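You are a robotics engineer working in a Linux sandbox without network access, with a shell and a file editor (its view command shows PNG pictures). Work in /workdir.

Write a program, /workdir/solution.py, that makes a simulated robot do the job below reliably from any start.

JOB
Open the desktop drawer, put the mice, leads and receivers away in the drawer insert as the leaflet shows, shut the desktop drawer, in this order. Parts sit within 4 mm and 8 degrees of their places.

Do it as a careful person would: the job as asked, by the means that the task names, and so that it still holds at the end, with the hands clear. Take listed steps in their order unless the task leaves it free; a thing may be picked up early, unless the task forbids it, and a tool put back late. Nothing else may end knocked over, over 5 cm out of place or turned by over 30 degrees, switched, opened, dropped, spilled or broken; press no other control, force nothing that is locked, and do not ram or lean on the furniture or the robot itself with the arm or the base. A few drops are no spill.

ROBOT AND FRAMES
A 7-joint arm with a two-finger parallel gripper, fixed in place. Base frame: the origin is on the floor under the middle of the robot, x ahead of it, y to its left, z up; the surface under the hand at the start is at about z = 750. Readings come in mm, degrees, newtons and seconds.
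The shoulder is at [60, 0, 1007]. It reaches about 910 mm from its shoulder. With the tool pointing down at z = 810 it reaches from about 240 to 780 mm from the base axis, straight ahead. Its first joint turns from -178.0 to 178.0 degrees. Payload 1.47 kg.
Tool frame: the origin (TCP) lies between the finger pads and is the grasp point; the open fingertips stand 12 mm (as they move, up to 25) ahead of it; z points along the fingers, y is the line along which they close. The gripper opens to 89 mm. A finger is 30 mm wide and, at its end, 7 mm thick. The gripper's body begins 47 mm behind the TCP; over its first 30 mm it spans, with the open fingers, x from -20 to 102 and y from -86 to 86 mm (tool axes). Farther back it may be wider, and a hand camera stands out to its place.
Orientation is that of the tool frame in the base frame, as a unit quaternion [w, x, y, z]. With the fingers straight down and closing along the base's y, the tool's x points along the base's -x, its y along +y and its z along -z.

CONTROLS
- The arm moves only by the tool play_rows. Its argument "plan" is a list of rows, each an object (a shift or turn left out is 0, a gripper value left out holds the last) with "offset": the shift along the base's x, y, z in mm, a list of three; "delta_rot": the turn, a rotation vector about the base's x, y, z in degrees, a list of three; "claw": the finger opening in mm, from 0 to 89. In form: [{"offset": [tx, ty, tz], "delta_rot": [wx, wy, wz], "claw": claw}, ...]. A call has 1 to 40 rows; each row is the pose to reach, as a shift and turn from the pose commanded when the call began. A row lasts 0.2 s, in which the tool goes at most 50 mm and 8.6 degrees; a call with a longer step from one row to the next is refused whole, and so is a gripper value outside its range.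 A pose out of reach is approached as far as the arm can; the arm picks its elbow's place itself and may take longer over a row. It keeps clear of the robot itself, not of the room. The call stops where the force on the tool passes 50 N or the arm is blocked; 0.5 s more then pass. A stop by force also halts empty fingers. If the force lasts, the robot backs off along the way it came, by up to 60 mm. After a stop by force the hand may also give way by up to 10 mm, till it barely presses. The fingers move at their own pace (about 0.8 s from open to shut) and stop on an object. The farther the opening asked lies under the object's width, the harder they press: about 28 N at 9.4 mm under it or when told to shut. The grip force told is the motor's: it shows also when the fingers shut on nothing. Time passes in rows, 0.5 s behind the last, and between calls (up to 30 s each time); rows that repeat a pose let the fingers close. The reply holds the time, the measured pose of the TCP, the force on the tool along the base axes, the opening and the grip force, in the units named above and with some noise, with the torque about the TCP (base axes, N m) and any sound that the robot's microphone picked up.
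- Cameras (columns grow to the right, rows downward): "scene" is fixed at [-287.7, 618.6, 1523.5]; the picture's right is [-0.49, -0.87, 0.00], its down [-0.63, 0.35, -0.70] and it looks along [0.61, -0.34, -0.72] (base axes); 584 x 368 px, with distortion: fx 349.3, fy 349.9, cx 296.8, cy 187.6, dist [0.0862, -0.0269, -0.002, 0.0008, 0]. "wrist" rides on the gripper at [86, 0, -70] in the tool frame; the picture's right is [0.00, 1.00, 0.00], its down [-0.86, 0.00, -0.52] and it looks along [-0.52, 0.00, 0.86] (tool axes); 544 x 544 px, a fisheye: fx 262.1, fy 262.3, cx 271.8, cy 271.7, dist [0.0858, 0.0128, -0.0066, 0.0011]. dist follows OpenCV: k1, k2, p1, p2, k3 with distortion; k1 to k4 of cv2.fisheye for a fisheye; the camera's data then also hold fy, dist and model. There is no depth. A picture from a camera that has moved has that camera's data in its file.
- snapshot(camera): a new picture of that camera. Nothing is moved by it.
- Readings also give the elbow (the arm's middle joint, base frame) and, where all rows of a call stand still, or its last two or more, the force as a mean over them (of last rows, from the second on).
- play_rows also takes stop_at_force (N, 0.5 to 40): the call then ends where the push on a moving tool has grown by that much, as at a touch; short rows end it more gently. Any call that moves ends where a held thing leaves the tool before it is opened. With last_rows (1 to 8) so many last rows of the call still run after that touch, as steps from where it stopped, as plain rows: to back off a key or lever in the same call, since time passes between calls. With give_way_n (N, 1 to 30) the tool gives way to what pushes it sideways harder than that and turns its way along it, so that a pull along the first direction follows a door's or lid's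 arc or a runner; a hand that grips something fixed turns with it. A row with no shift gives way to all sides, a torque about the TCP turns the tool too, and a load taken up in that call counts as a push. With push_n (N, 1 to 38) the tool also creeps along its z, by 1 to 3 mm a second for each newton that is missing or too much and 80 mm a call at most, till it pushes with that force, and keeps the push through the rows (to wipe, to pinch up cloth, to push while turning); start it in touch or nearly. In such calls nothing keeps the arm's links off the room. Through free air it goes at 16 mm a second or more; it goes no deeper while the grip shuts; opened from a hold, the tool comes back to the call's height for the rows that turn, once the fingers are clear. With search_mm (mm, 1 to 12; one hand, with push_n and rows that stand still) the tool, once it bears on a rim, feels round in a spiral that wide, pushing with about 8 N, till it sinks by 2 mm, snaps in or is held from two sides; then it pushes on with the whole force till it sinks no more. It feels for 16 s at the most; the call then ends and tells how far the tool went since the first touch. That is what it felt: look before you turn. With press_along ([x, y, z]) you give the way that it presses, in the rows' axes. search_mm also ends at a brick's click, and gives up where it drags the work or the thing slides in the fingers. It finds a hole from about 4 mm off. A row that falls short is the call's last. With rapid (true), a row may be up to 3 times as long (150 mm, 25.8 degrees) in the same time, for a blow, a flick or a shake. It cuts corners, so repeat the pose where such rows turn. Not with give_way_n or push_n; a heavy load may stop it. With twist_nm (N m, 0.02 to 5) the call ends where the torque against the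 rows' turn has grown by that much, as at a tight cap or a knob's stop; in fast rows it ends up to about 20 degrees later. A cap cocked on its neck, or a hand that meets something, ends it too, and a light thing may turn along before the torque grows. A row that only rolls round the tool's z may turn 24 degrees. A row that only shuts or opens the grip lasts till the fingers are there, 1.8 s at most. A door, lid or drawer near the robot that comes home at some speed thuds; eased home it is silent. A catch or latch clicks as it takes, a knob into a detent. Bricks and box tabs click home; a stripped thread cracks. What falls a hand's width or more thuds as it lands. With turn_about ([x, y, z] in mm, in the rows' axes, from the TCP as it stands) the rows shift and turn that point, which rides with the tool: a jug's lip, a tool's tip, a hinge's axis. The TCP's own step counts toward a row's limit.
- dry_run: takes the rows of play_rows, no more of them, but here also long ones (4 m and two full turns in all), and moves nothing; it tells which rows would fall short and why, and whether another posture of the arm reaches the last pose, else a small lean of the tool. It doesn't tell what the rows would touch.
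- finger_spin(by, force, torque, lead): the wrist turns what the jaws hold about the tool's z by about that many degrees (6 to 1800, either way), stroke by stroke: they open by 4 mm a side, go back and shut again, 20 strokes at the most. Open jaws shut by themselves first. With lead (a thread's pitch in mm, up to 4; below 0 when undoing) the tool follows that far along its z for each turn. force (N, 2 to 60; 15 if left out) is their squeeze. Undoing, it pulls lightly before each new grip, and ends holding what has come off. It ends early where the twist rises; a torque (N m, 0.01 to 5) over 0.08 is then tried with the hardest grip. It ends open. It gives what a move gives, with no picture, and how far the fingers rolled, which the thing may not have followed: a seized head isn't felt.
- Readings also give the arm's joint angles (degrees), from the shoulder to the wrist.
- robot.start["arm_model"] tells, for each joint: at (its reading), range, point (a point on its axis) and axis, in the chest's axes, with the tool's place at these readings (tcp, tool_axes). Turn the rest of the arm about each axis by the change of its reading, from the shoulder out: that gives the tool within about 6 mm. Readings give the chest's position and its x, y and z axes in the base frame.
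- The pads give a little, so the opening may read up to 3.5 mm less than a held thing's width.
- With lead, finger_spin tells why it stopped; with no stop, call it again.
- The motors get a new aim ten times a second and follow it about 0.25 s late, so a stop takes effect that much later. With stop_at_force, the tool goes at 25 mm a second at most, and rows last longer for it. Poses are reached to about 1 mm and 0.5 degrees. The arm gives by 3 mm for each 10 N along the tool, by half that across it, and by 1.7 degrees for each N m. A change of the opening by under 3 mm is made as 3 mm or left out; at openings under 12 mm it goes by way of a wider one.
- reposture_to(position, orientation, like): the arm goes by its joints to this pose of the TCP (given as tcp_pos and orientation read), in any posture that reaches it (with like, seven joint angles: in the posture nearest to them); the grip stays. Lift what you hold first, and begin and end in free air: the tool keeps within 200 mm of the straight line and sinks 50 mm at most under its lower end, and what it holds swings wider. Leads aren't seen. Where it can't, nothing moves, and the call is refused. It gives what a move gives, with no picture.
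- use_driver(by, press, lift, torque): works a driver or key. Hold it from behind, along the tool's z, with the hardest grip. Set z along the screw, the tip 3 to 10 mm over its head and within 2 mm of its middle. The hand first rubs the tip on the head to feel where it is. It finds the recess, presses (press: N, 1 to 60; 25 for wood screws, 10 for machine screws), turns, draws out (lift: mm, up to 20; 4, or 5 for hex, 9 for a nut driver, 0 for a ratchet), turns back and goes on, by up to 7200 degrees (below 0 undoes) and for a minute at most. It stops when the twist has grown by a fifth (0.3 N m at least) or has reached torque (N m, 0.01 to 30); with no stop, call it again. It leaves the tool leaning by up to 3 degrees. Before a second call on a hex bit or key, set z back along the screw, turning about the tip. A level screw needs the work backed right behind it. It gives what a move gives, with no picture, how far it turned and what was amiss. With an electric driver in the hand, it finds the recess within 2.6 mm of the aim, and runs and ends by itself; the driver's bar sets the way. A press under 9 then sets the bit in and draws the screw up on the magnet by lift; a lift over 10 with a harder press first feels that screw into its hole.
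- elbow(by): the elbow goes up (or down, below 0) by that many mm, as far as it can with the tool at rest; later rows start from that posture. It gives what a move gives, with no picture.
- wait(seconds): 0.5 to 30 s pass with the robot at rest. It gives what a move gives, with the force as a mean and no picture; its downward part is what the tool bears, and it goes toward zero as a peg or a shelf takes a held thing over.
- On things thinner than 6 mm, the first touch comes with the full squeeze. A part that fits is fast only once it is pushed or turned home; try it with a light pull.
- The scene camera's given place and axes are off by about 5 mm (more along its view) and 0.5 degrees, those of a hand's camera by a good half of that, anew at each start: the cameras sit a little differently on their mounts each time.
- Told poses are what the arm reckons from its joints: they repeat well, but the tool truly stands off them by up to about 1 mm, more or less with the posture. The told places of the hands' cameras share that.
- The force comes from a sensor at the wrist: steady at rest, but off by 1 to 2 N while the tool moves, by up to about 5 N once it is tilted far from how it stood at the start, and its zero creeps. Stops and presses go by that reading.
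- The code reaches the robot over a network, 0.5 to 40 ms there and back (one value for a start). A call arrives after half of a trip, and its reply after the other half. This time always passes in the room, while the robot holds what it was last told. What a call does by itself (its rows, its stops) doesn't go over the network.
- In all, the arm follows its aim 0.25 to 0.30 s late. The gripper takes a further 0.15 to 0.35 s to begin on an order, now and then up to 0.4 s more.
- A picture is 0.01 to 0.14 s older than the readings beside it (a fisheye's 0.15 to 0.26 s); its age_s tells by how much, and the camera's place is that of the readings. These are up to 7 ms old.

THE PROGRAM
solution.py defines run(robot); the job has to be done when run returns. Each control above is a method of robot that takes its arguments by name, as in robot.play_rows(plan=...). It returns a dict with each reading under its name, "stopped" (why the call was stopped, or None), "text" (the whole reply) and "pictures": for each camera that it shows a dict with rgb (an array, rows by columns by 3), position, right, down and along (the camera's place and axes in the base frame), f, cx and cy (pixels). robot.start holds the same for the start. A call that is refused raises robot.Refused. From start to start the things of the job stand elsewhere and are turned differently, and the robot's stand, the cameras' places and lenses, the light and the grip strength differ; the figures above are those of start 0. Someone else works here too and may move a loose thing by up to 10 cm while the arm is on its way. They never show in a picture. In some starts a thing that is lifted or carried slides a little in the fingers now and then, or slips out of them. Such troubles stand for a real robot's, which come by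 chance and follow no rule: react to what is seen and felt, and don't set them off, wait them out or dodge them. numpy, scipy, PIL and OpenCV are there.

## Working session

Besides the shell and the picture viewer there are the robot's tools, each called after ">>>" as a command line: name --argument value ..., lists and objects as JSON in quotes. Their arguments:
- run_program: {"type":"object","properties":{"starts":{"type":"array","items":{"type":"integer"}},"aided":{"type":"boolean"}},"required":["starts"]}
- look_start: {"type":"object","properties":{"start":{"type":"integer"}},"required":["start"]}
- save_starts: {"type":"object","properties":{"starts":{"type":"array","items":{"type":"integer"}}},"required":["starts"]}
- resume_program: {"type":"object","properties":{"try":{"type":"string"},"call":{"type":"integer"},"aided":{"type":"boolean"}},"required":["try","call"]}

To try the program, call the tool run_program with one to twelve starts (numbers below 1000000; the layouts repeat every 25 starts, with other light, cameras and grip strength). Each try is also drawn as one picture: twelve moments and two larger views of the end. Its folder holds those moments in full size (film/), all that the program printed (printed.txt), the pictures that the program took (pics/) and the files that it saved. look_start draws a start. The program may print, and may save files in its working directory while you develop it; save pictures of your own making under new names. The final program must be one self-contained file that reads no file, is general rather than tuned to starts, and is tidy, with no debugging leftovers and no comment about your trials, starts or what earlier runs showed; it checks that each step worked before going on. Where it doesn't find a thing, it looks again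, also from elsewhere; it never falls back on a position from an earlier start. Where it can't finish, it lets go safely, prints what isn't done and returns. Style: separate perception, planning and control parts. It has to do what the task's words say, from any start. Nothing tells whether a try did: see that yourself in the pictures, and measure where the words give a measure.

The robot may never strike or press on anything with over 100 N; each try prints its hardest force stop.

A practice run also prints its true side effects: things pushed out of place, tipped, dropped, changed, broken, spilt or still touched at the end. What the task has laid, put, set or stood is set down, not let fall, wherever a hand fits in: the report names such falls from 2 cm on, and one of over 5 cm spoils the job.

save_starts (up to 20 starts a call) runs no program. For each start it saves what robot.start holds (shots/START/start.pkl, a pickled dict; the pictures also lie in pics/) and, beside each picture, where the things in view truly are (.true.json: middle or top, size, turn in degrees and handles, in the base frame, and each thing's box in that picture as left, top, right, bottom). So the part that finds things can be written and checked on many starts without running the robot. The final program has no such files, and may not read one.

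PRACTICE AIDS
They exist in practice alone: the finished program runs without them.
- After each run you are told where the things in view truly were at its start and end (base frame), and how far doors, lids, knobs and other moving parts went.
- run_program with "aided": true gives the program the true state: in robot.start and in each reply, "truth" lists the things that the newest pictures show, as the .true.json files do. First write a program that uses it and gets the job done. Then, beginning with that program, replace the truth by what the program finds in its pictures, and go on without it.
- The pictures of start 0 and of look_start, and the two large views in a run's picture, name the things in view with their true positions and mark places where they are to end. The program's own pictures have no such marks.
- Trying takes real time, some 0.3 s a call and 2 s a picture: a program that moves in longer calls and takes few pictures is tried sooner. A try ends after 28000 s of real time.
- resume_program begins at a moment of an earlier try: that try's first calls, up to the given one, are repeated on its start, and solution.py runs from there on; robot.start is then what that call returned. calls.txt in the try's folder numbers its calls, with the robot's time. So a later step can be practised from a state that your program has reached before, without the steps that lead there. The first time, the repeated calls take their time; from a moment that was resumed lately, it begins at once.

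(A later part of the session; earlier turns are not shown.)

```bash
cd /workdir; cat src/c1_vision.py src/c2_cabinet.py
```

```text
# ======================================================================================
# Perception: pictures, and fitting a shape's edges to them
# ======================================================================================


def told_camera_pose(picture):
    axes = np.stack([picture["right"], picture["down"], picture["along"]], axis=1)
    pose = shift(*picture["position"])
    pose[:3, :3] = Rotation.from_matrix(axes).as_matrix()
    return pose


class View:
    """A picture, the pose of its camera, and the boxes that block its sight."""

    def __init__(self, picture, pose, blinds=()):
        self.picture = picture
        self.rgb = np.asarray(picture["rgb"], np.float32)
        self.pose = pose
        self.eye = pose[:3, 3]
        self.to_camera = inverse(pose)
        self.blinds = list(blinds)
        self.fisheye = picture.get("model") == "fisheye"
        self.centre = np.array([picture["cx"], picture["cy"]])
        self.focal = np.array([picture["f"], picture.get("fy", picture["f"])])

    def project(self, points):
        x, y, z = np.moveaxis(apply(self.to_camera, points), -1, 0)
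        k = self.picture.get("dist", (0,) * 5)
        if self.fisheye:
            radius = np.hypot(x, y) + 1e-9
            angle = np.arctan2(radius, z)
            scale = angle * np.polyval([k[3], k[2], k[1], k[0], 1], angle ** 2) / radius
            plane = x * scale, y * scale
        else:
            x, y = (np.clip(c / np.maximum(z, 1), -1.5, 1.5) for c in (x, y))
            r2 = x * x + y * y
            scale = np.polyval([k[4], k[1], k[0], 1], r2)
            plane = (x * scale + 2 * k[2] * x * y + k[3] * (r2 + 2 * x * x),
                     y * scale + 2 * k[3] * x * y + k[2] * (r2 + 2 * y * y))
        return np.stack(plane, -1) * self.focal + self.centre

    def colours(self, pixels):
        """The picture's colour at each of a set of pixel positions."""
        flat = np.asarray(pixels, np.float32).reshape(-1, 2)
        rows = np.resize(flat, (len(flat) // 1024 + 1, 1024, 2))
        values = cv2.remap(self.rgb, rows, None, cv2.INTER_CUBIC, borderMode=cv2.BORDER_REPLICATE)
        return values.reshape(-1, 3)[:len(flat)].reshape(*np.shape(pixels)[:-1], 3)

    def sees(self, points, blinds=()):
        pixels = self.project(points)
        height, width = self.rgb.shape[:2]
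        seen = ((pixels > 3) & (pixels < (width - 4, height - 4))).all(-1)
        if self.fisheye:
            seen &= np.linalg.norm(pixels - self.centre, axis=-1) < 0.57 * width
        for box in (*self.blinds, *blinds):
            seen &= ~box.hides(self.eye, points)
        return seen


@dataclass
class Fit:
    pose: np.ndarray
    support: float  # share of the visible edge points that lie on an edge of the picture
    seen: float     # share of the shape's edge points that are visible


def edge_candidates(view, pixels, normals, contrast, reach):
    """Offsets along each normal at which the picture has an edge, and each edge's weight."""
    steps = np.arange(-reach - 1, reach + 1.1, 0.5)
    line = pixels[:, None] + normals[:, None] * steps[:, None]
    aside = normals[:, None, ::-1] * (1, -1)
    profile = sum(view.colours(line + k * aside) for k in (-1, 0, 1)) / 3
    slope = profile[:, 2:] - profile[:, :-2]
    signed = (slope * contrast[:, None]).sum(-1)
    either_way = ~contrast.any(-1, keepdims=True)
    strength = np.where(either_way, np.abs(slope.mean(-1)), signed)
    before, middle, after = strength[:, :-2], strength[:, 1:-1], strength[:, 2:]
    peak = (middle > before) & (middle >= after) & (middle > 0)
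    fine = 0.25 * (before - after) / np.minimum(before - 2 * middle + after, -1e-6)
    relative = middle / (profile[:, 2:-2].mean(-1) + 30)
    return steps[2:-2] + fine * peak, peak * np.minimum(relative / 0.06, 3) ** 2


def observe(edges, pose, view, reach, blinds):
    """For each visible edge point: how it moves in the picture with the pose, and its candidates."""
    seen = view.sees(apply(pose, edges.points), blinds)
    points, contrast = edges.points[seen], edges.contrast[seen]
    pixels = view.project(apply(pose, points))
    tangents = unit(view.project(apply(pose, points + 0.1 * edges.tangents[seen])) - pixels)
    normals = tangents[:, ::-1] * (-1, 1)
    moved = [view.project(apply(pose @ displacement(step), points)) for step in np.eye(6) * 0.01]
    rates = np.stack([((m - pixels) * normals).sum(1) / 0.01 for m in moved], 1)
    return rates, *edge_candidates(view, pixels, normals, contrast, reach), seen


def fit_shape(shape, pose, views, freedom, reach=12, blinds=()):
    """Move a shape so that its edges lie on those in the views.

    freedom holds the expected errors of the pose along and about the shape's own axes (0 holds
    one fixed); reach is how far, in pixels, an edge may lie from where the pose puts it.
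    """
    freedom = np.array(freedom, float)
    change, support, seen = np.zeros(6), np.zeros(1), np.zeros(1)
    for span in (reach, max(reach // 2, 3), 3):
        now = pose @ displacement(change * freedom)
        parts = [observe(shape.edges(apply(inverse(now), view.eye)), now, view, span, blinds)
                 for view in views]
        rates, offsets, weights, seen = (np.concatenate(part) for part in zip(*parts))
        if len(rates) < 8:
            return Fit(pose, 0.0, 0.0)
        rates, step = rates * freedom, np.zeros(6)
        for spread in np.geomspace(span * 0.6, 0.7, 8):
            likely = weights * np.exp(-0.5 * ((offsets - (rates @ step)[:, None]) / spread) ** 2)
            total = likely.sum(1)
            target = (likely * offsets).sum(1) / (total + 1e-9)
            support = total / (total + 0.5)
            weighted = rates.T * support / spread ** 2
            step = np.linalg.solve(weighted @ rates + np.eye(6), weighted @ target - change)
        change += step
    return Fit(pose @ displacement(change * freedom), float(support.mean()), float(seen.mean()))


# ---- The hand's camera


def find_camera_mount(pictures, told_mount):
    """The camera's pose in the tool frame, from where the open hand shows in its pictures."""
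    to_camera = inverse(told_mount)
    lines = [(apply(to_camera, half), contrast) for corners, contrast in HAND_EDGES
             for half in (corners, np.multiply(corners, (1, -1, 1))[::-1])]
    blend = dict(pictures[0], rgb=np.mean([picture["rgb"] for picture in pictures], axis=0))
    shape, views = Shape(lines, step=1.5), [View(blend, IDENTITY)]
    fits = [fit_shape(shape, shift(z=z), views, (2, 2, 5, 0.25, 0.25, 0.25), reach=24)
            for z in (0, -5, 5)]
    best = max(fits, key=lambda fit: fit.support)
    return told_mount @ inverse(best.pose) if best.support > 0.7 else None


# ---- The leaflet and the cabinet


def on_sheet(points):
    return apply(SHEET, np.c_[np.asarray(points, float), np.zeros(len(points))])


def leaflet_pattern():
    """Points spread over the sheet, and how light each of them is."""
    width, height = SHEET_SIZE
    image = np.ones((height, width), np.float32)
    for drawings, tone in ((LEAFLET_DARK_DRAWINGS, 0.3), (LEAFLET_PALE_DRAWINGS, 0.65)):
        for corners in drawings:
            cv2.fillPoly(image, [np.add(corners, (width / 2, 0)).astype(np.int32)], tone)
    image = cv2.GaussianBlur(image, (0, 0), 7)
    points = grid(np.arange(-190, 191, 20), np.arange(14, 230, 18))
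    return on_sheet(points), image[points[:, 1].astype(int), points[:, 0].astype(int) + width // 2]


def guess_leaflet(view):
    """The pose at which the leaflet's pattern matches the view best, and how well, from 0 to 1."""
    points, tones = leaflet_pattern()
    soft = View(dict(view.picture, rgb=cv2.GaussianBlur(view.rgb, (0, 0), 2)), view.pose, view.blinds)

    def match(places):
        cos, sin = np.cos(np.radians(places[:, 2:])), np.sin(np.radians(places[:, 2:]))
        world = np.stack(np.broadcast_arrays(
            places[:, :1] + cos * points[:, 0] - sin * points[:, 1],
            places[:, 1:2] + sin * points[:, 0] + cos * points[:, 1],
            DESK_HEIGHT + CABINET_TOP + points[:, 2]), -1)
        seen = soft.sees(world)
        share = seen / np.maximum(seen.sum(1, keepdims=True), 1)
        grey = soft.colours(soft.project(world)).mean(-1)
        a, b = (v - (v * share).sum(1, keepdims=True) for v in (grey, tones))
        spread = ((a * a * share).sum(1) + 30) * ((b * b * share).sum(1) + 1e-3)
        return (a * b * share).sum(1) / np.sqrt(spread) * np.minimum(seen.mean(1) / 0.7, 1)

    spots = grid(*[np.arange(-1000, 1001, 18)] * 2)
    spots = spots[np.abs(np.linalg.norm(spots, axis=1) - 720) < 200]
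    spots = spots[view.sees(np.c_[spots, np.full(len(spots), DESK_HEIGHT + 2 * CABINET_TOP)])]
    if not len(spots):
        return IDENTITY, 0.0
    facing = np.degrees(np.arctan2(spots[:, 1], spots[:, 0])) - 90
    rounds = [np.c_[spots, facing + askew] for askew in range(-24, 25, 6)]
    places = np.vstack(rounds)[np.argsort(np.concatenate([match(r) for r in rounds]))[-12:]]
    for step in (8, 4, 2):
        places = (places[:, None] + grid(*[(-step, 0, step)] * 3) * (1, 1, 0.3)).reshape(-1, 3)
        places = places[np.argsort(match(places))[-12:]]
    x, y, yaw = places[-1]
    return shift(x, y, DESK_HEIGHT + CABINET_TOP) @ turn(z=yaw), float(match(places[-1:])[0])


def fit_leaflet(pose, views):
    drawings = LEAFLET_DARK_DRAWINGS + LEAFLET_PALE_DRAWINGS[:2]
    shape = Shape([(on_sheet(corners + corners[:1]), DARK_LEFT) for corners in drawings], step=6)
    fits = [fit_shape(shape, pose @ shift(x, y), views, (15, 15, 0, 0, 0, 3), reach=16)
            for x, y in ((0, 0), (-15, 0), (15, 0), (0, -15), (0, 15))]
    best = max(fits, key=lambda fit: fit.support)
    return best.pose if best.support > 0.65 else None


def read_leaflet(pose, view):
    """The kinds of mice from left to right, as the leaflet's view from above shows them."""
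    patches = np.array([apply(pose, on_sheet(grid((-3, 0, 3), (-3, 0, 3)) + spot))
                        for spot in LEAFLET_MICE])
    if not view.sees(patches).all():
        return None
    tones = view.colours(view.project(patches)).mean((1, 2))
    order = np.sort(tones)
    if order[2] < 1.4 * order[1]:
        return None
    return [WHITE_MOUSE if tone > order[1] else BLACK_MOUSE for tone in tones]


def front_shape():
    """The shut cabinet's front: panel, seam, sides and handle."""
    w, top = HALF_FRONT - 0.5, CABINET_TOP - 1
    _, y, z = HANDLE
    ring = [(4.5 * np.cos(a), 4.5 * np.sin(a)) for a in np.radians(np.arange(0, 360, 30))]
    bar = np.array([(x, y + a, z + b) for x in (-48, 48) for a, b in ring])
    outline = [(-w, 130, top), (-w, 1, top), (-w, 1, 1), (w, 1, 1), (w, 1, top), (w, 130, top)]
    return Shape([(outline, LIGHT_LEFT), ([(w, 18.5, top), (-w, 18.5, top)], LIGHT_LEFT)],
                 [(bar, LIGHT_LEFT)], step=5)


def fit_cabinet(guess, views):
    """The pose of the shut cabinet, from a guess that may be some centimetres off."""
    fits = [fit_shape(front_shape(), guess @ shift(x, y), views, (10, 6, 0, 0, 0, 2), reach=8)
            for x, y in grid(np.arange(-45, 46, 15), (0, -10))]
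    best = max(fits, key=lambda fit: fit.support)
    return best.pose if best.support > 0.5 else None
```

```bash
cd /workdir; cat src/c3_things.py
```

```text
# ---- The things

FLAT = np.array([1, 1, 0, 0, 0, 2])  # the freedom of a thing that lies flat on a known surface
END_FOR_END = turn(z=180)


def shape_of(kind, backdrop="desk"):
    """The kind's edges in front of the "desk", the blue "insert" or "anything"."""
    if kind.light:
        contrast = LIGHT_LEFT
    else:
        contrast = {"desk": MUCH_DARKER_LEFT, "insert": BLUE_RIGHT, "anything": EITHER_WAY}[backdrop]
    lines = []
    if kind in MICE:
        lines = [(MOUSE_SEAM, EITHER_WAY), (MOUSE_WHEEL[:2], EITHER_WAY), (MOUSE_WHEEL[2:], EITHER_WAY)]
    elif kind is LEAD:
        lines = [(edge, BLUE_LEFT) for edge in LEAD_BAND]
    return Shape(lines, [(kind.body, contrast)], step=1.5 if kind is RECEIVER else 3)


def grey_at(view, pose, points):
    return view.colours(view.project(apply(pose, points))).mean(-1)


def blueness(colours):
    return (colours[..., 2] - colours[..., 0]) / (colours.mean(-1) + 15)


def heading_evidence(kind, pose, view):
    """Above 0 where the mouse's wheel or the lead's silver plug is at the end that the pose says."""
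    def mark(candidate):
        if kind is LEAD:
            across = np.array(LEAD_PLUG)[:, None] + grid((-1.5, 0, 1.5), [0], [0])
            return grey_at(view, candidate, across).max(1).mean()
        along = np.linspace(MOUSE_WHEEL[0], MOUSE_WHEEL[1], 7) * (0, 1, 1)
        across = grey_at(view, candidate, along[:, None] + grid(np.arange(-9, 9.1, 1.5), [0], [0]))
        profile = across.mean(0)
        return np.abs(profile - np.linspace(profile[0], profile[-1], len(profile))).max() + 3

    if kind not in (*MICE, LEAD) or not view.sees(apply(pose, grid([0], (-25, 25), [kind.size[2]]))).all():
        return 0.0
    return float(np.log((mark(pose) + 1) / (mark(pose @ END_FOR_END) + 1)))


def fit_thing(kind, pose, views, error, backdrop="desk", blinds=(), freedom=FLAT):
    """Fit a thing whose pose is known to about error mm, and find which way round it lies."""
    nearest = min(np.linalg.norm(view.eye - pose[:3, 3]) / view.focal[0] for view in views)
    reach = int(np.clip(2 * error / nearest, 4, 24))
    shape = shape_of(kind, backdrop)
    offsets = [(0, 0), (-1, 0), (1, 0), (0, -1), (0, 1)] if error > 4 else [(0, 0)]
    fit = max((fit_shape(shape, pose @ shift(error * x) @ turn(z=1.5 * error * yaw), views,
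                         freedom * error, reach, blinds) for x, yaw in offsets),
              key=lambda fit: fit.support)
    if sum(heading_evidence(kind, fit.pose, view) for view in views) < -0.1:
        fit = fit_shape(shape, fit.pose @ END_FOR_END, views, freedom * error, reach, blinds)
    return fit


class SurfaceMap:
    """The desk or the insert as one view shows it, drawn from above."""

    STEP = 2.5

    def __init__(self, view, frame, ranges, backdrop, blinds):
        self.view, self.frame, self.backdrop = view, frame, backdrop
        self.origin = np.array(ranges)[:, 0]
        axes = [np.arange(low, high, self.STEP) for low, high in ranges]
        points = apply(frame, grid(*axes, [14])).reshape(*map(len, axes), 3)
        self.seen = view.sees(points, blinds) & (unit(view.eye - points)[..., 2] > 0.55)
        colours = view.colours(view.project(points)).clip(0, 255)
        colours[~self.seen] = np.median(colours[self.seen], axis=0) if self.seen.any() else 128
        if backdrop == "desk":
            ground = cv2.medianBlur(colours.astype(np.uint8), 81).astype(np.float32)
            tone = colours[..., :2].mean(-1) / (ground[..., :2].mean(-1) + 1)
            self.light = np.clip((tone - 1) / 0.35, 0, 1)
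            self.dark = np.clip((0.85 - ndimage.grey_opening(tone, 7)) / 0.5, 0, 1)
        else:
            blue = blueness(colours) > np.median(blueness(colours))
            ground = np.median(colours[blue], axis=0) if blue.any() else np.ones(3)
            foreign = np.clip(3 * (0.85 - blueness(colours) / max(blueness(ground), 0.1)), 0, 1)
            bright = colours[..., 0] > 1.2 * ground[2]
            self.light, self.dark = foreign * bright, foreign * ~bright

    def cells(self, points):
        cells = (apply(inverse(self.frame), points)[..., :2] - self.origin) / self.STEP
        return tuple(np.moveaxis(np.clip(cells.round(), 0, np.subtract(self.seen.shape, 1)), -1, 0)
                     .astype(int))

    def patches(self, width, length, light, least):
        """Poses at which a patch of this size stands out from what is around it, best first."""
        seen = self.seen.astype(np.float32)
        strength = ((self.light if light else self.dark) * seen).astype(np.float32)
        side = np.arange(-26, 27) * self.STEP
        spots, yaws, scores = grid(side, side, [0]), np.arange(0, 180, 15), []
        for yaw in yaws:
            x, y, _ = np.abs(apply(turn(z=-yaw), spots)).T
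            beyond = np.maximum(x - width / 2, y - length / 2).reshape(len(side), -1)
            means = []
            for part in (beyond < -2, (beyond > 4) & (beyond < 12)):
                kernel = (part / part.sum()).astype(np.float32)
                share, total = (cv2.filter2D(m, -1, kernel, borderType=cv2.BORDER_CONSTANT)
                                for m in (seen, strength))
                means.append(total / np.maximum(share, 0.8 if not means else 0.3))
            scores.append(means[0] - means[1])
        best = np.max(scores, axis=0)
        peaks = np.argwhere((best == ndimage.maximum_filter(best, 13)) & (best > least))
        return [self.frame @ shift(*(self.origin + peak * self.STEP))
                @ turn(z=yaws[np.argmax([score[tuple(peak)] for score in scores])])
                for peak in sorted(peaks, key=lambda peak: -best[tuple(peak)])[:6]]


def has_marks(kind, pose, views):
    """Whether a lead shows its blue band and a mouse its wheel, in any of the views."""
    if kind in MICE:
        return max(heading_evidence(kind, pose, view) for view in views) > 0.25
    if kind is LEAD:
        def band(view):
            colours = view.colours(view.project(apply(pose, grid((-6, 0, 6), (-30, 0, 30), [16]))))
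            blue = blueness(colours.reshape(3, 3, 3).mean(0))
            return blue[1] - max(blue[0], blue[2])
        return max(map(band, views)) > 0.15
    return True


def overlap(first, second):
    """Whether two things would take up the same room."""
    return first.box.distance(second.middle) < 4 or second.box.distance(first.middle) < 4


def find_things(maps, blinds):
    """All mice, leads and stands that lie flat on the mapped surface."""
    views, backdrop, found = [surface.view for surface in maps], maps[0].backdrop, []
    for kind, width in ((WHITE_MOUSE, 54), (BLACK_MOUSE, 54), (LEAD, 22), (STAND, 40)):
        tried = []
        for surface in maps:
            for pose in surface.patches(width, kind.size[1] - 4, kind.light, 0.25):
                if any(gap(pose, done)[0] < 15 for done in tried):
                    continue
                showing = [m.view for m in maps if m.seen[m.cells(pose[:3, 3])]] or views
                fit = fit_thing(kind, pose, showing, 6, backdrop, blinds)
                if fit.support > 0.5 and fit.seen > 0.4 and has_marks(kind, fit.pose, showing):
                    tried.append(fit.pose)
                    found.append((fit.support, Thing(kind, fit.pose)))
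    things = []
    for _, thing in sorted(found, key=lambda entry: -entry[0]):
        if not any(overlap(thing, other) for other in things):
            things.append(thing)
    return things


def receivers_in(stand, views):
    """The receivers that stand in the slots of the stand."""
    def stands_out(slot, view):
        head = grey_at(view, slot, grid((-4, 0, 4), [0], [31]))
        deck = grey_at(view, stand.pose, grid((-15, 15), (-35, 0, 35), [20]))
        return np.log(np.median(head) / np.median(deck))

    found = []
    for slot in (stand.pose @ slot for slot in STAND_SLOTS):
        head = apply(slot, [(0, 0, 33)])
        showing = [view for view in views if view.sees(head)[0]]
        if showing and stands_out(slot, max(showing, key=lambda v: unit(v.eye - head)[0, 2])) > 0.35:
            found.append(Thing(RECEIVER, slot))
    return found


def insert_shape():
    width, length = INSERT_SIZE
    holes = [rounded_rectangle(*pocket[:2, 3], *size) for pockets, size in
             ((MOUSE_POCKETS, (61, 105, 20)), (LEAD_POCKETS, (30.4, 86, 7))) for pocket in pockets]
    shape = Shape([(hole, DARK_LEFT) for hole in holes], step=4)
    shape.lines += [Edges.line(rounded_rectangle(*slot[:2, 3], 12.8, 5.2, 0.2), DARK_LEFT, 1.2)
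                    for slot in RECEIVER_SLOTS]
    return shape
```

```bash
cd /workdir; cat src/d_planning.py src/e_control.py
```

```text
# ======================================================================================
# Planning
# ======================================================================================

SHOULDER = np.array([60.0, 0.0, 1007.0])
WRIST_BEHIND_TCP, WRIST_OFFSET = 247.0, 76.0
MAX_STRETCH = 640.0       # from the shoulder to the wrist
MAX_WRIST_ROLL = 166.0    # of the last joint
FINGER_PLAY = 14.0        # by so much the fingers open wider than what they go for
LOOK_HEIGHT = 55.0        # from so far above its grip the hand looks at a thing
HEADROOM = 100.0          # so far up the way has to be free from a grip


def pointing_down(azimuth, lean=0.0):
    """A tool orientation with the camera on the azimuth's side, raised by the lean."""
    return turn(z=azimuth) @ turn(x=180) @ turn(y=lean)


def raised(pose, height):
    return shift(z=height) @ pose


def wrist_of(tool):
    return tool[:3, 3] - WRIST_BEHIND_TCP * tool[:3, 2] - SHOULDER


def wrist_roll(tool):
    """The last joint's angle at this tool pose, with the elbow up."""
    return wrap(bearing(wrist_of(tool)) - bearing(tool[:3, 0]))


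def stretch(tool):
    wrist = wrist_of(tool)
    outward = unit(wrist * (1, 1, 0))
    outward = unit(outward - tool[:3, 2] * (outward @ tool[:3, 2]))
    return float(np.linalg.norm(wrist - WRIST_OFFSET * outward))


def within_reach(tool):
    return 150 < stretch(tool) < MAX_STRETCH and abs(wrist_roll(tool)) < MAX_WRIST_ROLL


def elbow_up_joints(tool):
    """Rough joint angles for a tool pose, with the arm in an upright plane."""
    upper_arm, forearm = 297.7, 351.2
    wrist, length = wrist_of(tool), min(stretch(tool), MAX_STRETCH)
    lean = np.degrees(np.arctan2(tool[:3, 2] @ unit(wrist * (1, 1, 0)), -tool[2, 2]))
    rise = np.arcsin(np.clip((wrist[2] - WRIST_OFFSET * np.sin(np.radians(lean))) / length, -1, 1))
    spread = np.arccos((upper_arm ** 2 + length ** 2 - forearm ** 2) / (2 * upper_arm * length))
    bend = np.arccos((upper_arm ** 2 + forearm ** 2 - length ** 2) / (2 * upper_arm * forearm))
    shoulder, elbow = 79.8 - np.degrees(rise + spread), 202.9 - np.degrees(bend)
    return [bearing(wrist), shoulder, 0, elbow, 0, 180 - shoulder - elbow - lean, wrist_roll(tool)]


@functools.lru_cache(maxsize=None)
def hand_points(opening):
    """Points on the hand. The fingers' points come first; their count is given too."""
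    fingers = np.vstack([box.surface(8) for box in finger_boxes(opening)])
    rest = np.vstack([box.surface(14) for box in (HAND_BODY, *HAND_FITTINGS)])
    return np.vstack([fingers, rest]), len(fingers)


def least_distance(points, boxes, enough=30.0):
    """The distance between the points and the nearest box, told exactly up to enough."""
    middle = points.mean(0)
    radius = np.linalg.norm(points - middle, axis=1).max()
    near = [box for box in boxes if box.distance(middle) < radius + enough]
    return min([enough] + [float(box.distance(points).min()) for box in near])


class Room:
    """What the hand has to keep clear of: obstacles, and floors that it may come close to."""

    def __init__(self, cabinet, things):
        *walls, insert = cabinet.boxes()
        self.cabinet = cabinet
        self.obstacles = walls + [thing.box for thing in things]
        self.floors = [insert, Box((-2000, 2000), (-2000, 2000), (0, DESK_HEIGHT))]

    def clearance(self, tool, opening, load=None):
        """The room left round the hand and round its load, a box in the tool frame."""
        points, fingers = hand_points(round(opening))
        points = apply(tool, points)
        parts = [points[:fingers]] + ([apply(tool, load.surface(10))] if load else [])
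        lowest = np.vstack(parts)
        lowest = lowest[lowest[:, 2] < lowest[:, 2].min() + 15]
        return min(least_distance(points[fingers:], self.obstacles + self.floors) - 3,
                   least_distance(lowest, self.floors) + 7,
                   *(least_distance(part, self.obstacles) for part in parts))

    def way_out(self, tool, opening, load=None):
        """Poses that lead from a grip to where the way up is free, and the room left on the way."""
        forward = shift(*self.cabinet.pose[:3, 1] * -35)
        for way in ([tool], [tool, raised(tool, 5), forward @ raised(tool, 5)]):
            poses = way + [raised(way[-1], height) for height in np.linspace(20, HEADROOM, 5)]
            if not (within_reach(tool) and within_reach(poses[-1])):
                return None, 0.0
            room = np.inf
            for pose in poses:
                room = min(room, self.clearance(pose, opening, None if pose is tool else load))
                if room < 2:
                    break
            else:
                return way, room
            if pose is tool:
                break
        return None, 0.0

    def route(self, start, goal, roll_now, opening, load=None):
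        """Legs that lead up from start, across as low as is safe, and down to goal."""
        roll = roll_now + wrap(wrist_roll(start) - roll_now)
        swing = wrap(bearing(wrist_of(goal)) - bearing(wrist_of(start))) - (wrist_roll(goal) - roll)
        lowest = max(start[2, 3], goal[2, 3])
        for level in lowest + np.arange(0, 300, 15):
            first, last = (raised(pose, level - pose[2, 3]) for pose in (start, goal))
            across = Leg(first, last, swing)
            count = 2 + int(max(gap(first, last)[0] / 15, abs(swing) / 8))
            if all(self.clearance(across.at(share), opening, load) > 12
                   for share in np.linspace(0, 1, count)):
                return [Leg(start, first), across, Leg(last, goal)]
        return None


class Leg:
    """A straight move on which the tool swings about the vertical by a given angle."""

    def __init__(self, start, goal, swing=None):
        if swing is None:
            swing = wrap(bearing(goal[:3, 0]) - bearing(start[:3, 0]))
        self.start, self.swing = start, swing
        self.way = goal[:3, 3] - start[:3, 3]
        self.tilt = difference(start, turn(z=-swing) @ goal)[1]

    def at(self, share):
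        pose = turn(z=share * self.swing) @ turn(*share * self.tilt) @ self.start
        pose[:3, 3] = self.start[:3, 3] + share * self.way
        return pose

    def rows(self, step):
        """Poses at most step mm and 8 degrees apart, setting off and arriving gently."""
        rows = max(np.linalg.norm(self.way) / step, (abs(self.swing) + np.linalg.norm(self.tilt)) / 8)
        if rows < 0.01:
            return []
        paces = np.r_[1 / 3, 2 / 3, np.ones(max(int(np.ceil(rows)) - 2, 0)), 2 / 3, 1 / 3]
        return [self.at(share) for share in np.cumsum(paces) / paces.sum()]


@dataclass(eq=False)
class Grip:
    hold: np.ndarray      # the tool in the thing's frame, once the fingers are shut
    approach: np.ndarray  # the same before; the fingers may come aslant and right the thing
    width: float
    cost: float

    @property
    def opening(self):
        return min(self.width + FINGER_PLAY, FULL_OPENING)

    def load(self, kind):
        return kind.box(inverse(self.hold))


@functools.lru_cache(maxsize=None)
def grips_for(kind):
    """The ways to take a thing from above, plainest first."""
    width, length, _ = kind.size
    sides = [(90, width), (-90, width)]
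    if kind is LEAD:
        sides += [(0, length), (180, length)]
    small = kind is RECEIVER
    grips = []
    for (azimuth, span), lean, aside, slant in itertools.product(
            sides, (0, 10, -10, 18, -18, 28), (0,) if small else (0, 11, -11), (0,) if small else (0, 9, -9)):
        height = kind.grip_height + FINGER_HALF_WIDTH * abs(np.sin(np.radians(lean)))
        tips = turn(z=azimuth) @ shift(aside, 0, height)
        tool = pointing_down(0, lean) @ shift(z=-fingertip_reach(span))
        cost = abs(lean) / 6 + abs(aside) / 5 + abs(slant) / 2 + 10 * (span != width)
        grips.append(Grip(tips @ tool, tips @ turn(x=slant) @ tool, span, cost))
    return sorted(grips, key=lambda grip: grip.cost)


def best_grip(thing, room, goals=(), goal_room=None):
    """The best grip with which the thing can be taken and, if goals are given, put on one of them.

    Gives the grip and that goal, or None.
    """
    def penalty(where, tool, grip):
        way, spare = where.way_out(tool, grip.opening, grip.load(thing.kind))
        return np.inf if way is None else max(12 - spare, 0) / 2 + max(abs(wrist_roll(tool)) - 140, 0) / 10

    best, least = None, np.inf
    for grip in grips_for(thing.kind):
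        if grip.cost >= least:
            break
        if not within_reach(thing.pose @ grip.approach):
            continue
        options = [(penalty(goal_room, goal @ grip.hold, grip), goal) for goal in goals] or [(0, None)]
        cost, goal = min(options, key=lambda option: option[0])
        if grip.cost + cost < least:
            cost += grip.cost + penalty(room, thing.pose @ grip.approach, grip)
            if cost < least:
                best, least = (grip, goal), cost
    return best


def handle_grip(cabinet):
    """The tool pose for the drawer's handle, leaning away from the front panel."""
    side = 0 if abs(wrist_roll(cabinet.pose @ shift(*HANDLE) @ pointing_down(0))) < 90 else 180
    return cabinet.drawer @ shift(*HANDLE) @ turn(x=20) @ pointing_down(side) @ shift(z=-12)


def drawer_sweep(cabinet):
    """The room that the drawer, its handle and the hand on it take up on their way out."""
    reach = DRAWER_TRAVEL - HANDLE[1]
    return [Box((-HALF_FRONT, HALF_FRONT), (-DRAWER_TRAVEL, 20), (0, CABINET_TOP), cabinet.pose),
            Box((-53, 53), (-reach - 6, 0), (46, 62), cabinet.pose),
            Box((-16, 16), (-reach - 45, 0), (33, 100), cabinet.pose)]


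def parking_spots(thing, cabinet, others, is_bare):
    """Free poses on the desk, out of the drawer's way, the handiest first."""
    here = inverse(cabinet.pose) @ thing.pose
    yaw_now = bearing(here[:3, 0])
    yaws = [yaw_now] if thing.kind is STAND else [0, 90, -90]
    (left, right), (front, _) = DESK_STRIP
    spots = grid(np.arange(left + 60, right - 59, 20), np.arange(front + 35, 0, 15), yaws)
    positions = cabinet.at(*np.zeros(3)) + spots[:, :2] @ cabinet.pose[:3, :2].T
    radii = np.linalg.norm((positions - SHOULDER)[:, :2], axis=1)
    costs = (np.linalg.norm(spots[:, :2] - here[:2, 3], axis=1) + 1.5 * np.abs(spots[:, 2] - yaws[0])
             + 3 * np.maximum(np.abs(radii - 480) - 150, 0))
    outline = thing.kind.box().surface(15)
    taken = [other.box.grown(24) for other in others] + [box.grown(14) for box in drawer_sweep(cabinet)]
    taken.append(Box((-HALF_FRONT - 50, HALF_FRONT + 50), (-DRAWER_TRAVEL, 260), (0, 100), cabinet.pose))
    for x, y, yaw in spots[np.argsort(costs)]:
        local = shift(x, y) @ turn(z=yaw)
        points = apply(cabinet.pose @ local, outline)
        if (apply(local, outline)[:, 1].min() > front + 12 and least_distance(points, taken) > 0
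                and is_bare(points)):
            yield cabinet.pose @ local


def survey_pose(cabinet, x, y, lean, height=300):
    """A pose from which the camera looks down on the desk, with the cabinet at the picture's top."""
    return cabinet.pose @ shift(x, y, height) @ pointing_down(90, lean)


# ======================================================================================
# Control
# ======================================================================================

ROWS_PER_CALL = 40
SQUEEZE = 12.0  # the fingers are asked to shut by so much more than a thing is wide


class Trouble(Exception):
    """A step didn't work out. It may, after another look."""


class Slipped(Trouble):
    """The held thing has left the fingers."""


class Arm:
    """Moves the arm and the fingers, and keeps the latest reading."""

    def __init__(self, robot):
        self.robot = robot
        self.note(robot.start)

    def note(self, reading):
        w, x, y, z = reading["orientation"]
        self.pose = shift(*reading["tcp_pos"])
        self.pose[:3, :3] = Rotation.from_quat([x, y, z, w]).as_matrix()
        self.opening = reading["gripper_width"]
        self.roll = reading["joint angles"][-1]
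        self.stopped = reading["stopped"]

    def call(self, control, **arguments):
        try:
            self.note(getattr(self.robot, control)(**arguments))
        except self.robot.Refused as refusal:
            raise Trouble(f"{control} was refused: {refusal}") from refusal
        if self.stopped and "left the tool" in self.stopped:
            raise Slipped("the thing slipped out of the fingers")

    def play(self, poses, **options):
        """Go through the poses, until a call is stopped."""
        for first in range(0, len(poses), ROWS_PER_CALL):
            moves = [difference(self.pose, pose) for pose in poses[first:first + ROWS_PER_CALL]]
            self.call("play_rows", plan=[{"offset": way.tolist(), "delta_rot": spin.tolist()}
                                         for way, spin in moves], **options)
            if self.stopped:
                return

    def travel(self, legs, step=40):
        """Follow the legs through free air, with a pause at each corner."""
        poses = []
        for leg in legs:
            rows = leg.rows(step)
            poses += rows + rows[-1:]
        self.play(poses)
        if self.stopped:
            raise Trouble(f"the arm was stopped on its way: {self.stopped}")
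        distance, angle = gap(self.pose, legs[-1].at(1))
        if distance > 3 or angle > 2:
            raise Trouble("the arm fell short of where it should go")

    def move(self, *poses, step=25):
        self.travel([Leg(start, goal) for start, goal in zip((self.pose, *poses), poses)], step)

    def feel(self, goal, force, step):
        """Go straight for the goal, step mm a row, till the hand meets something. True if it does."""
        leg = Leg(self.pose, goal)
        rows = max(int(np.ceil(np.linalg.norm(leg.way) / step)), 1)
        self.play([leg.at((row + 1) / rows) for row in range(rows)], stop_at_force=force)
        return bool(self.stopped)

    def open_to(self, opening):
        if abs(opening - self.opening) > 2:
            self.call("play_rows", plan=[{"claw": float(opening)}] * 3)

    def shut_on(self, width):
        """Shut the fingers. True if they have stopped on something about this wide."""
        self.call("play_rows", plan=[{"claw": float(max(width - SQUEEZE, 0))}] * 3)
        return self.holds(width)

    def holds(self, width):
        return -4.5 < self.opening - width < 3

    def reposture(self, pose):
        x, y, z, w = Rotation.from_matrix(pose[:3, :3]).as_quat()
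        self.call("reposture_to", position=pose[:3, 3].tolist(),
                  orientation=[float(v) for v in (w, x, y, z)],
                  like=[float(angle) for angle in elbow_up_joints(pose)])


class Cameras:
    """Takes pictures and makes views of them."""

    def __init__(self, robot, arm):
        self.robot, self.arm = robot, arm
        self.mount = inverse(arm.pose) @ told_camera_pose(robot.start["pictures"]["wrist"])

    def picture(self, camera):
        return self.robot.snapshot(camera=camera)["pictures"][camera]

    def scene(self):
        picture = self.picture("scene")
        return View(picture, told_camera_pose(picture))

    def wrist(self, picture=None):
        hand = [box.grown(1).placed(self.arm.pose)
                for box in (*finger_boxes(self.arm.opening), HAND_BODY)]
        return View(picture or self.picture("wrist"), self.arm.pose @ self.mount, hand)
```

```bash
cd /workdir; cat dev/lib.py dev/close.py dev/t6.py dev/t8.py dev/leaf1.py dev/mont.py
```

```text
import glob,pickle,sys,os,time,json
_order=sorted(f for f in glob.glob('/workdir/src/*.py'))
for _f in _order: exec(compile(open(_f).read(),_f,'exec'),globals())
np.set_printoptions(suppress=True,linewidth=200,precision=2)
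from mont import mont
def save(p,im): cv2.imwrite(p,np.ascontiguousarray(np.clip(im,0,255).astype('u1')[...,::-1]) if im.ndim==3 else im)
def snaps(d): return [pickle.load(open(f,'rb')) for f in sorted(glob.glob(d+'/snap*.pkl'))]
def rpose(r):
    T=shift(*r['tcp_pos']);q=r['orientation'];T[:3,:3]=Rotation.from_quat([*q[1:],q[0]]).as_matrix();return T
def vec(T): return np.r_[T[:3,3],Rotation.from_matrix(T[:3,:3]).as_rotvec(degrees=True)]
def dots(im,uv,s,col=(255,0,0),r=0,o=(0,0)):
    for x,y in (uv-o+.5)*s-.5:
        if 0<=x<im.shape[1]-1 and 0<=y<im.shape[0]-1: cv2.circle(im,(int(round(x)),int(round(y))),r,col,-1)
def big(view,s,gamma=1): return cv2.resize((255*(np.clip(view.rgb,0,255)/255)**gamma).astype('u1'),None,fx=s,fy=s,interpolation=cv2.INTER_CUBIC)
def crop(view,shape,pose,size=300,pad=12,gamma=.7,extra=None):
    P=apply(pose,shape.edges(apply(inverse(pose),view.eye)).points);uv=view.project(P)
    c=(uv.min(0)+uv.max(0))/2;h=np.ptp(uv,axis=0).max()/2+pad;s=size/2/h
    g=(np.stack(np.meshgrid(np.arange(size),np.arange(size)),-1)+.5)/s-.5+c-h
    im=(255*(np.clip(view.colours(g),0,255)/255)**gamma).astype('u1').copy()
    dots(im,uv[view.sees(P)],s,r=1,o=c-h)
    if extra is not None: dots(im,view.project(extra),s,(0,255,0),1,c-h)
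    return im
from lib import *
MO=displacement([86.1,0,-69.75,-24.39,-24.39,87.59])
def gshape():
    L=pickle.load(open('/workdir/v/gripL.pkl','rb'))
    return Shape([(apply(inverse(MO),l),k) for l,k in L]+[(apply(inverse(MO),(l*[1,-1,1])[::-1]),k) for l,k in L],step=1.5)
def views(d):
    rs=[r for r in snaps(d) if 'wrist' in r['pictures']]
    p=dict(rs[0]['pictures']['wrist']);p['rgb']=np.mean([r['pictures']['wrist']['rgb'] for r in rs[:3]],0)
    h=inverse(fit_shape(gshape(),np.eye(4),[View(p,np.eye(4))],[2,2,4,.25,.25,.25],reach=24).pose)
    return rs,[View(r['pictures']['wrist'],told_camera_pose(r['pictures']['wrist'])@h,[b.grown(1).placed(told_camera_pose(r['pictures']['wrist'])@inverse(MO)) for b in finger_boxes(r.get('reading',{}).get('gripper_width',89))+[HAND_BODY]]) for r in rs]
def tpose(t): return shift(*t['centre'][:2],t['foot_top_z'][0])@turn(z=t['yaw'])
def nearest(rs,idx,name):
    c=np.mean([rs[i]['reading']['tcp_pos'] for i in idx],0)
    return min([t for i in idx for t in rs[i]['truth'] if name in t['name']],key=lambda t:np.linalg.norm((t['centre']-c)[:2]))
def zoom(v,P,half,size=300,gamma=.6):
    c=v.project(np.array(P));h=half*270/np.linalg.norm(P-v.eye);s=size/2/h
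    g=(np.stack(np.meshgrid(np.arange(size),np.arange(size)),-1)+.5)/s-.5+c-h
    return (255*(np.clip(v.colours(g),0,255)/255)**gamma).astype('u1')
if __name__=='__main__':
    rs,vs=views('runs/009_start17');ims=[]
    for name,i0,half in (('white t',16,58),('lead',24,48),('stand',32,52)):
        t=nearest(rs,range(i0,i0+8),name)
        ims+=[zoom(vs[i0+k],t['centre'],half,380,.8 if i0==16 else .5) for k in (0,2,3,4,6)]
    save('v/a.png',mont(ims,5))
from leaf1 import *
NAMES={'white travel mouse':WHITE_MOUSE,'black travel mouse':BLACK_MOUSE,'tied lead':LEAD,'white receiver':RECEIVER,'receiver stand':STAND}
def truth_things(ts):
    out=[]
    for t in ts:
        if t['name'] in NAMES:
            k=NAMES[t['name']];th=Thing(k,tpose(t)@turn(z=-90 if k is STAND else 0))
            if not any(o.kind is k and gap(o.pose,th.pose)[0]<5 for o in out): out.append(th)
    return out
def compare(found,true):
    s=[]
    for t in true:
        c=[f for f in found if f.kind is t.kind and gap(f.pose,t.pose)[0]<25]
        if not c: s.append('MISS '+t.kind.name);continue
        e=vec(inverse(t.pose)@c[0].pose)
        if t.kind in(STAND,RECEIVER): e[5]=(e[5]+90)%180-90
        s.append('%s%s(%.1f %.1f %.0f)'%('FLIP ' if abs(e[5])>30 else '',t.kind.name[0],e[0],e[1],e[5]))
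    s+=['EXTRA '+f.kind.name+str(f.pose[:2,3].round()) for f in found if not any(f.kind is t.kind and gap(f.pose,t.pose)[0]<25 for t in true)]
    return ' '.join(s)
if __name__=='__main__':
  for d in ['runs/009_start17','runs/009_start13','runs/009_start24','runs/010_start22']:
    rs,vs=views(d);ts=[t for r in rs[:16] for t in r['truth']];C,op=cabinet_truth(ts);cab=Cabinet(C,C@LEAFLET_FOOT,op);true=truth_things(ts)
    for idx in ((0,14,15),(0,),(14,),(15,),(4,),(7,)):
        t=time.time();maps=[SurfaceMap(vs[i],C,DESK_STRIP,'desk',cab.boxes()) for i in idx];f=find_things(maps,cab.boxes())
        f+=[r for s in f if s.kind is STAND for r in receivers_in(s,[vs[i] for i in idx])]
        print(d[-2:],idx,compare(f,true),round(time.time()-t,1))
from t6 import *
def layout(i):
    ts=[]
    for f in glob.glob(f'shots/{i}/**/*.true.json',recursive=True):
        t=json.load(open(f));ts+=t if isinstance(t,list) else t['things']
    C,_=cabinet_truth(ts);th=truth_things(ts)
    if not any(t.kind is STAND for t in th):
        r=[t for t in th if t.kind is RECEIVER];T=r[0].pose@turn(z=-90);T[:3,3]=(r[0].pose[:3,3]+r[1].pose[:3,3])/2-[0,0,9];th.append(Thing(STAND,T))
    return Cabinet(C,C@LEAFLET_FOOT),th
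def desc(g):
    if g is None: return None
    h=g[0].hold;a=g[0].approach
    return 'az%d l%d c%.0f'%(bearing(h[:3,0]),round(np.degrees(np.arcsin(h[2,0]))),g[0].cost)
if __name__=='__main__':
  for i in range(25):
    cab,th=layout(i);op=replace(cab,opened=165);t0=time.time();out=[]
    for t in th:
        if t.kind is RECEIVER: continue
        inway=least_distance(t.box.surface(10),drawer_sweep(cab))<6
        others=[o for o in th if o is not t and not(t.kind is STAND and o.kind is RECEIVER)]
        if inway:
            g=None
            for n,sp in enumerate(parking_spots(t,cab,others,lambda p:True)):
                g=best_grip(t,Room(cab,others),[sp],Room(cab,others))
                if g or n>20: break
            out.append('%s PARK %s n%d d%d'%(t.kind.name[0],desc(g),n,gap(t.pose,sp)[0]));t.pose=sp
    for t in th:
        if t.kind is STAND: continue
        others=[o for o in th if o is not t and o.kind is not (STAND if t.kind is RECEIVER else None)]
        P={WHITE_MOUSE:MOUSE_POCKETS[:2],BLACK_MOUSE:MOUSE_POCKETS[2:],LEAD:LEAD_POCKETS,RECEIVER:RECEIVER_SLOTS}[t.kind]
        g=best_grip(t,Room(op,others),[op.insert@p for p in P],Room(op,[]))
        out.append('%s %s'%(t.kind.name[0],desc(g)))
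    print(i,' | '.join(out),round(time.time()-t0,1))
from close import *
def cabinet_truth(ts):
    dr=[t for t in ts if t['name']=='desktop drawer'][0]
    a=unit(np.array(dr['axis'],float));c=np.array(dr['centre'],float)-a*dr['now']+61*a
    return shift(c[0],c[1],750)@turn(z=bearing(-a)-90),dr['now']
if __name__=='__main__':
  for d in ['runs/009_start17','runs/009_start24','runs/010_start22']:
    rs,vs=views(d);lf=[t for r in rs for t in r['truth'] if t['name']=='leaflet'][0];T=tpose(lf)
    print(np.load(d+'/cal.npz')['pl'])
    best=[]
    G=grid(np.arange(-200,200,2.),np.arange(10,140,2.),[0])
    for tilt in (23,24,25,26,27,28,29,30,31):
        for y in np.arange(-99,-88,1.):
            P=apply(T@shift(0,y,0)@turn(x=90-tilt),G);a=[vs[i].colours(vs[i].project(P)).mean(1) for i in (0,1,2,3)]
            best.append((np.corrcoef(a).mean().round(3),tilt,y))
    print(sorted(best)[-3:])
  _,tilt,y=max(best);ims=[]
  rs,vs=views('runs/007_start17') if 0 else (rs,vs)
  G=grid(np.arange(320,-20,-.5),np.arange(-230,230,.5),[0])[:,[1,0,2]]
  for i in (3,7):
    ims.append(vs[i].colours(vs[i].project(apply(T@shift(0,y,0)@turn(x=90-tilt),G))).reshape(680,920,3).clip(0,255).astype('u1'))
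  save('v/a.png',mont(ims,2))
import sys,glob,pickle,numpy as np,cv2
def mont(ims,cols,scale=1):
    ims=[cv2.resize(i,None,fx=scale,fy=scale,interpolation=cv2.INTER_AREA if scale<1 else cv2.INTER_CUBIC) for i in ims]
    h=max(i.shape[0] for i in ims);w=max(i.shape[1] for i in ims)
    rows=(len(ims)+cols-1)//cols
    out=np.zeros((h*rows,w*cols,3),'u1')
    for k,i in enumerate(ims):
        if i.ndim==2: i=np.repeat(i[...,None],3,2)
        out[k//cols*h:k//cols*h+i.shape[0],k%cols*w:k%cols*w+i.shape[1]]=i
    return out
if __name__=='__main__':
    d=sys.argv[1]; idx=[int(v) for v in sys.argv[2].split(',')]; cols=int(sys.argv[3]); sc=float(sys.argv[4]) if len(sys.argv)>4 else 1
    fs=sorted(glob.glob(d+'/snap*.pkl'))
    ims=[list(pickle.load(open(fs[i-1],'rb'))['pictures'].values())[0]['rgb'] for i in idx]
    cv2.imwrite('v/a.png',mont(ims,cols,sc)[...,::-1])
```

```bash
cd /workdir; cat solution.py | head -120; ls runs; ls runs/010_start22 runs/008_start22 | head -60
```

```text
import numpy as np, cv2, pickle, time
from scipy.spatial.transform import Rotation as Rot

def q2R(q): return Rot.from_quat([q[1],q[2],q[3],q[0]]).as_matrix()
def R2q(R):
    q=Rot.from_matrix(R).as_quat(); return [float(q[3]),float(q[0]),float(q[1]),float(q[2])]
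def down(yaw, lean=0.0):
    return (Rot.from_euler('z',yaw,degrees=True)*Rot.from_euler('y',180-lean,degrees=True)).as_matrix()
def wrap(a): return (a+180)%360-180
def tip(w): return 12+np.sqrt(55**2-(w/2-9.03)**2)-42.04
SH=np.array([60,0,1007.])
def like(p,R,sign=None):
    w=np.asarray(p)-R[:,2]*246.8-SH
    h=np.arctan2(w[1],w[0]); e=np.array([np.cos(h),np.sin(h),0])
    lean=np.arctan2(R[:,2]@e,-R[2,2])
    r=np.hypot(w[0],w[1])-76*np.cos(lean); z=w[2]-76*np.sin(lean)
    L1,L2=297.7,351.2; d=min(np.hypot(r,z),L1+L2-1)
    a1=np.arccos((L1*L1+d*d-L2*L2)/(2*L1*d)); a2=np.arccos((L1*L1+L2*L2-d*d)/(2*L1*L2))
    j2=90-np.degrees(np.arctan2(z,r)+a1)-10.16; j4=180-(np.degrees(a2)-22.91)
    j6=180-j4-j2-np.degrees(lean)
    yaw=np.degrees(np.arctan2(-R[1,0],-R[0,0]))
    j7=wrap(np.degrees(h)-yaw+180)
    return [float(v) for v in (np.degrees(h),j2,0,j4,0,j6,np.clip(j7,-160,160))]
class Arm:
    def __init__(s,robot):
        s.r=robot; s.last=robot.start
        s.p=np.array(robot.start['tcp_pos'],float); s.R=q2R(robot.start['orientation']); s.n=0
    def rep(s,tag,p):
        print(tag,np.round(p,1),'->',s.last['tcp_pos'],s.last['stopped'],'F',s.last['force'],'w',s.last['gripper_width'],'j',s.last['joint angles'],'t',s.last['t'])
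    def jump(s,p,R):
        lk=like(p,R); print('like',np.round(lk))
        s.last=s.r.reposture_to(position=[float(v) for v in p],orientation=R2q(R),like=lk)
        s.p=np.array(p,float); s.R=R; s.rep('jump',p)
        if np.linalg.norm(s.p-s.last['tcp_pos'])>3: raise RuntimeError(s.last['text'])
    def go(s,p=None,R=None,claw=None,step=45,ang=8,hold=1,**kw):
        p=s.p if p is None else np.array(p,float); R=s.R if R is None else R
        d=p-s.p; rv=Rot.from_matrix(R@s.R.T).as_rotvec(degrees=True)
        n=max(1,int(np.ceil(max(np.linalg.norm(d)/step,np.linalg.norm(rv)/ang))))
        rows=[{'offset':(d*k/n).tolist(),'delta_rot':(rv*k/n).tolist()} for k in range(1,n+1)]
        if claw is not None: rows[0]['claw']=claw
        rows+= [dict(rows[-1]) for _ in range(hold)]
        s.last=s.r.play_rows(plan=rows,**kw)
        s.rep('go',p)
        if s.last['stopped']:
            print(s.last['text'])
            s.p=np.array(s.last['tcp_pos'],float); s.R=q2R(s.last['orientation'])
        else:
            s.p=p; s.R=R
            if np.linalg.norm(s.p-s.last['tcp_pos'])>8: raise RuntimeError(s.last['text'])
        return s.last
    def snap(s,cam='wrist',name=None):
        r=s.r.snapshot(camera=cam); s.n+=1
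        r['reading']={k:s.last[k] for k in ('tcp_pos','orientation','gripper_width')}
        pickle.dump(r,open(name or f'snap{s.n:03d}.pkl','wb'))
        return r
def run(robot):
    A=Arm(robot)
    T=robot.snapshot(camera='scene')['truth']
    dr=[t for t in T if t['name']=='desktop drawer'][0]
    a=np.array(dr['axis'],float);a/=np.linalg.norm(a);u=np.array([-a[1],a[0],0]);c=np.array(dr['centre'],float)-a*dr['now'];c[2]=0
    W=lambda U,Aa,z:c+u*U+a*Aa+np.array([0,0,z])
    hy=np.degrees(np.arctan2(-a[1],-a[0]))
    def look(p,R):
        try: A.jump(p,R)
        except robot.Refused as e: print(e); return
        A.last=robot.wait(seconds=0.5); A.snap()
    A.go(claw=89)
    for U,aa,z,y,l in [(0,230,1050,180,-30),(-150,200,1000,150,-40),(150,200,1000,210,-40),(0,170,980,180,-50),(0,200,1000,120,-10),(-150,170,1000,90,0),(-100,180,1000,45,10),(-100,200,1000,10,20),
                       (100,200,1000,-10,20),(100,180,1000,-45,10),(150,170,1000,-90,0),(0,200,1000,-120,-10),(330,200,1000,-90,10),(-330,200,1000,90,10),(-330,250,1050,180,-30),(330,250,1050,180,-30)]:
        if abs(U-(A.p-c)@u)>400: A.jump(W(0,250,1050),A.R)
        look(W(U,aa,z),down(hy+y,l))
    A.jump(W(0,280,1000),down(hy+180))
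    for name in (['white t','lead','white r'] if dr['now']==0 else []):
        t=max([t for t in T if name in t['name']],key=lambda t:min((np.array(t['centre'])-c)@a,300)-abs(np.hypot(*t['centre'][:2])-520)*.5)
        p=np.array(t['centre']); print(t)
        A.jump(p+[0,0,160],down(hy+180))
        for k,(y,l,dx,h) in enumerate([(0,0,0,65),(45,10,-40,70),(90,20,-50,60),(135,-20,20,70),(180,20,-50,60),(225,0,-20,70),(270,20,-50,60),(315,-20,30,70)]):
            R=down(t['yaw']+y,l); hd=np.array([np.cos(np.radians(t['yaw']+y)),np.sin(np.radians(t['yaw']+y)),0])
            try:
                A.jump(p+hd*dx+[0,0,160],R); A.go(p+hd*dx+[0,0,h+10],hold=3); A.snap(); A.go(p+hd*dx+[0,0,160])
            except robot.Refused as e: print(e)
002_start1
004_start2
005_start22
006_start22
007_start17
008_start22
009_start13
009_start17
009_start24
010_start22
runs/008_start22:
calls.txt
film
film.png
pics
printed.txt
snap01.pkl
snap02.pkl
snap03.pkl
snap04.pkl
snap05.pkl
snap06.pkl
snap07.pkl
snap08.pkl
snap09.pkl
snap10.pkl
snap11.pkl
snap12.pkl
snap13.pkl
snap14.pkl
snap15.pkl
snap16.pkl
snap17.pkl
snap18.pkl
snap19.pkl
snap20.pkl
snap21.pkl
snap22.pkl
snap23.pkl
snap24.pkl
snap25.pkl
snap26.pkl
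snap27.pkl
snap28.pkl
snap29.pkl
snap30.pkl
snap31.pkl
snap32.pkl
solution.py

runs/010_start22:
cal.npz
calls.txt
film
film.png
pics
printed.txt
snap001.pkl
snap002.pkl
snap003.pkl
snap004.pkl
snap005.pkl
snap006.pkl
snap007.pkl
snap008.pkl
snap009.pkl
snap010.pkl
snap011.pkl
snap012.pkl
snap013.pkl
```

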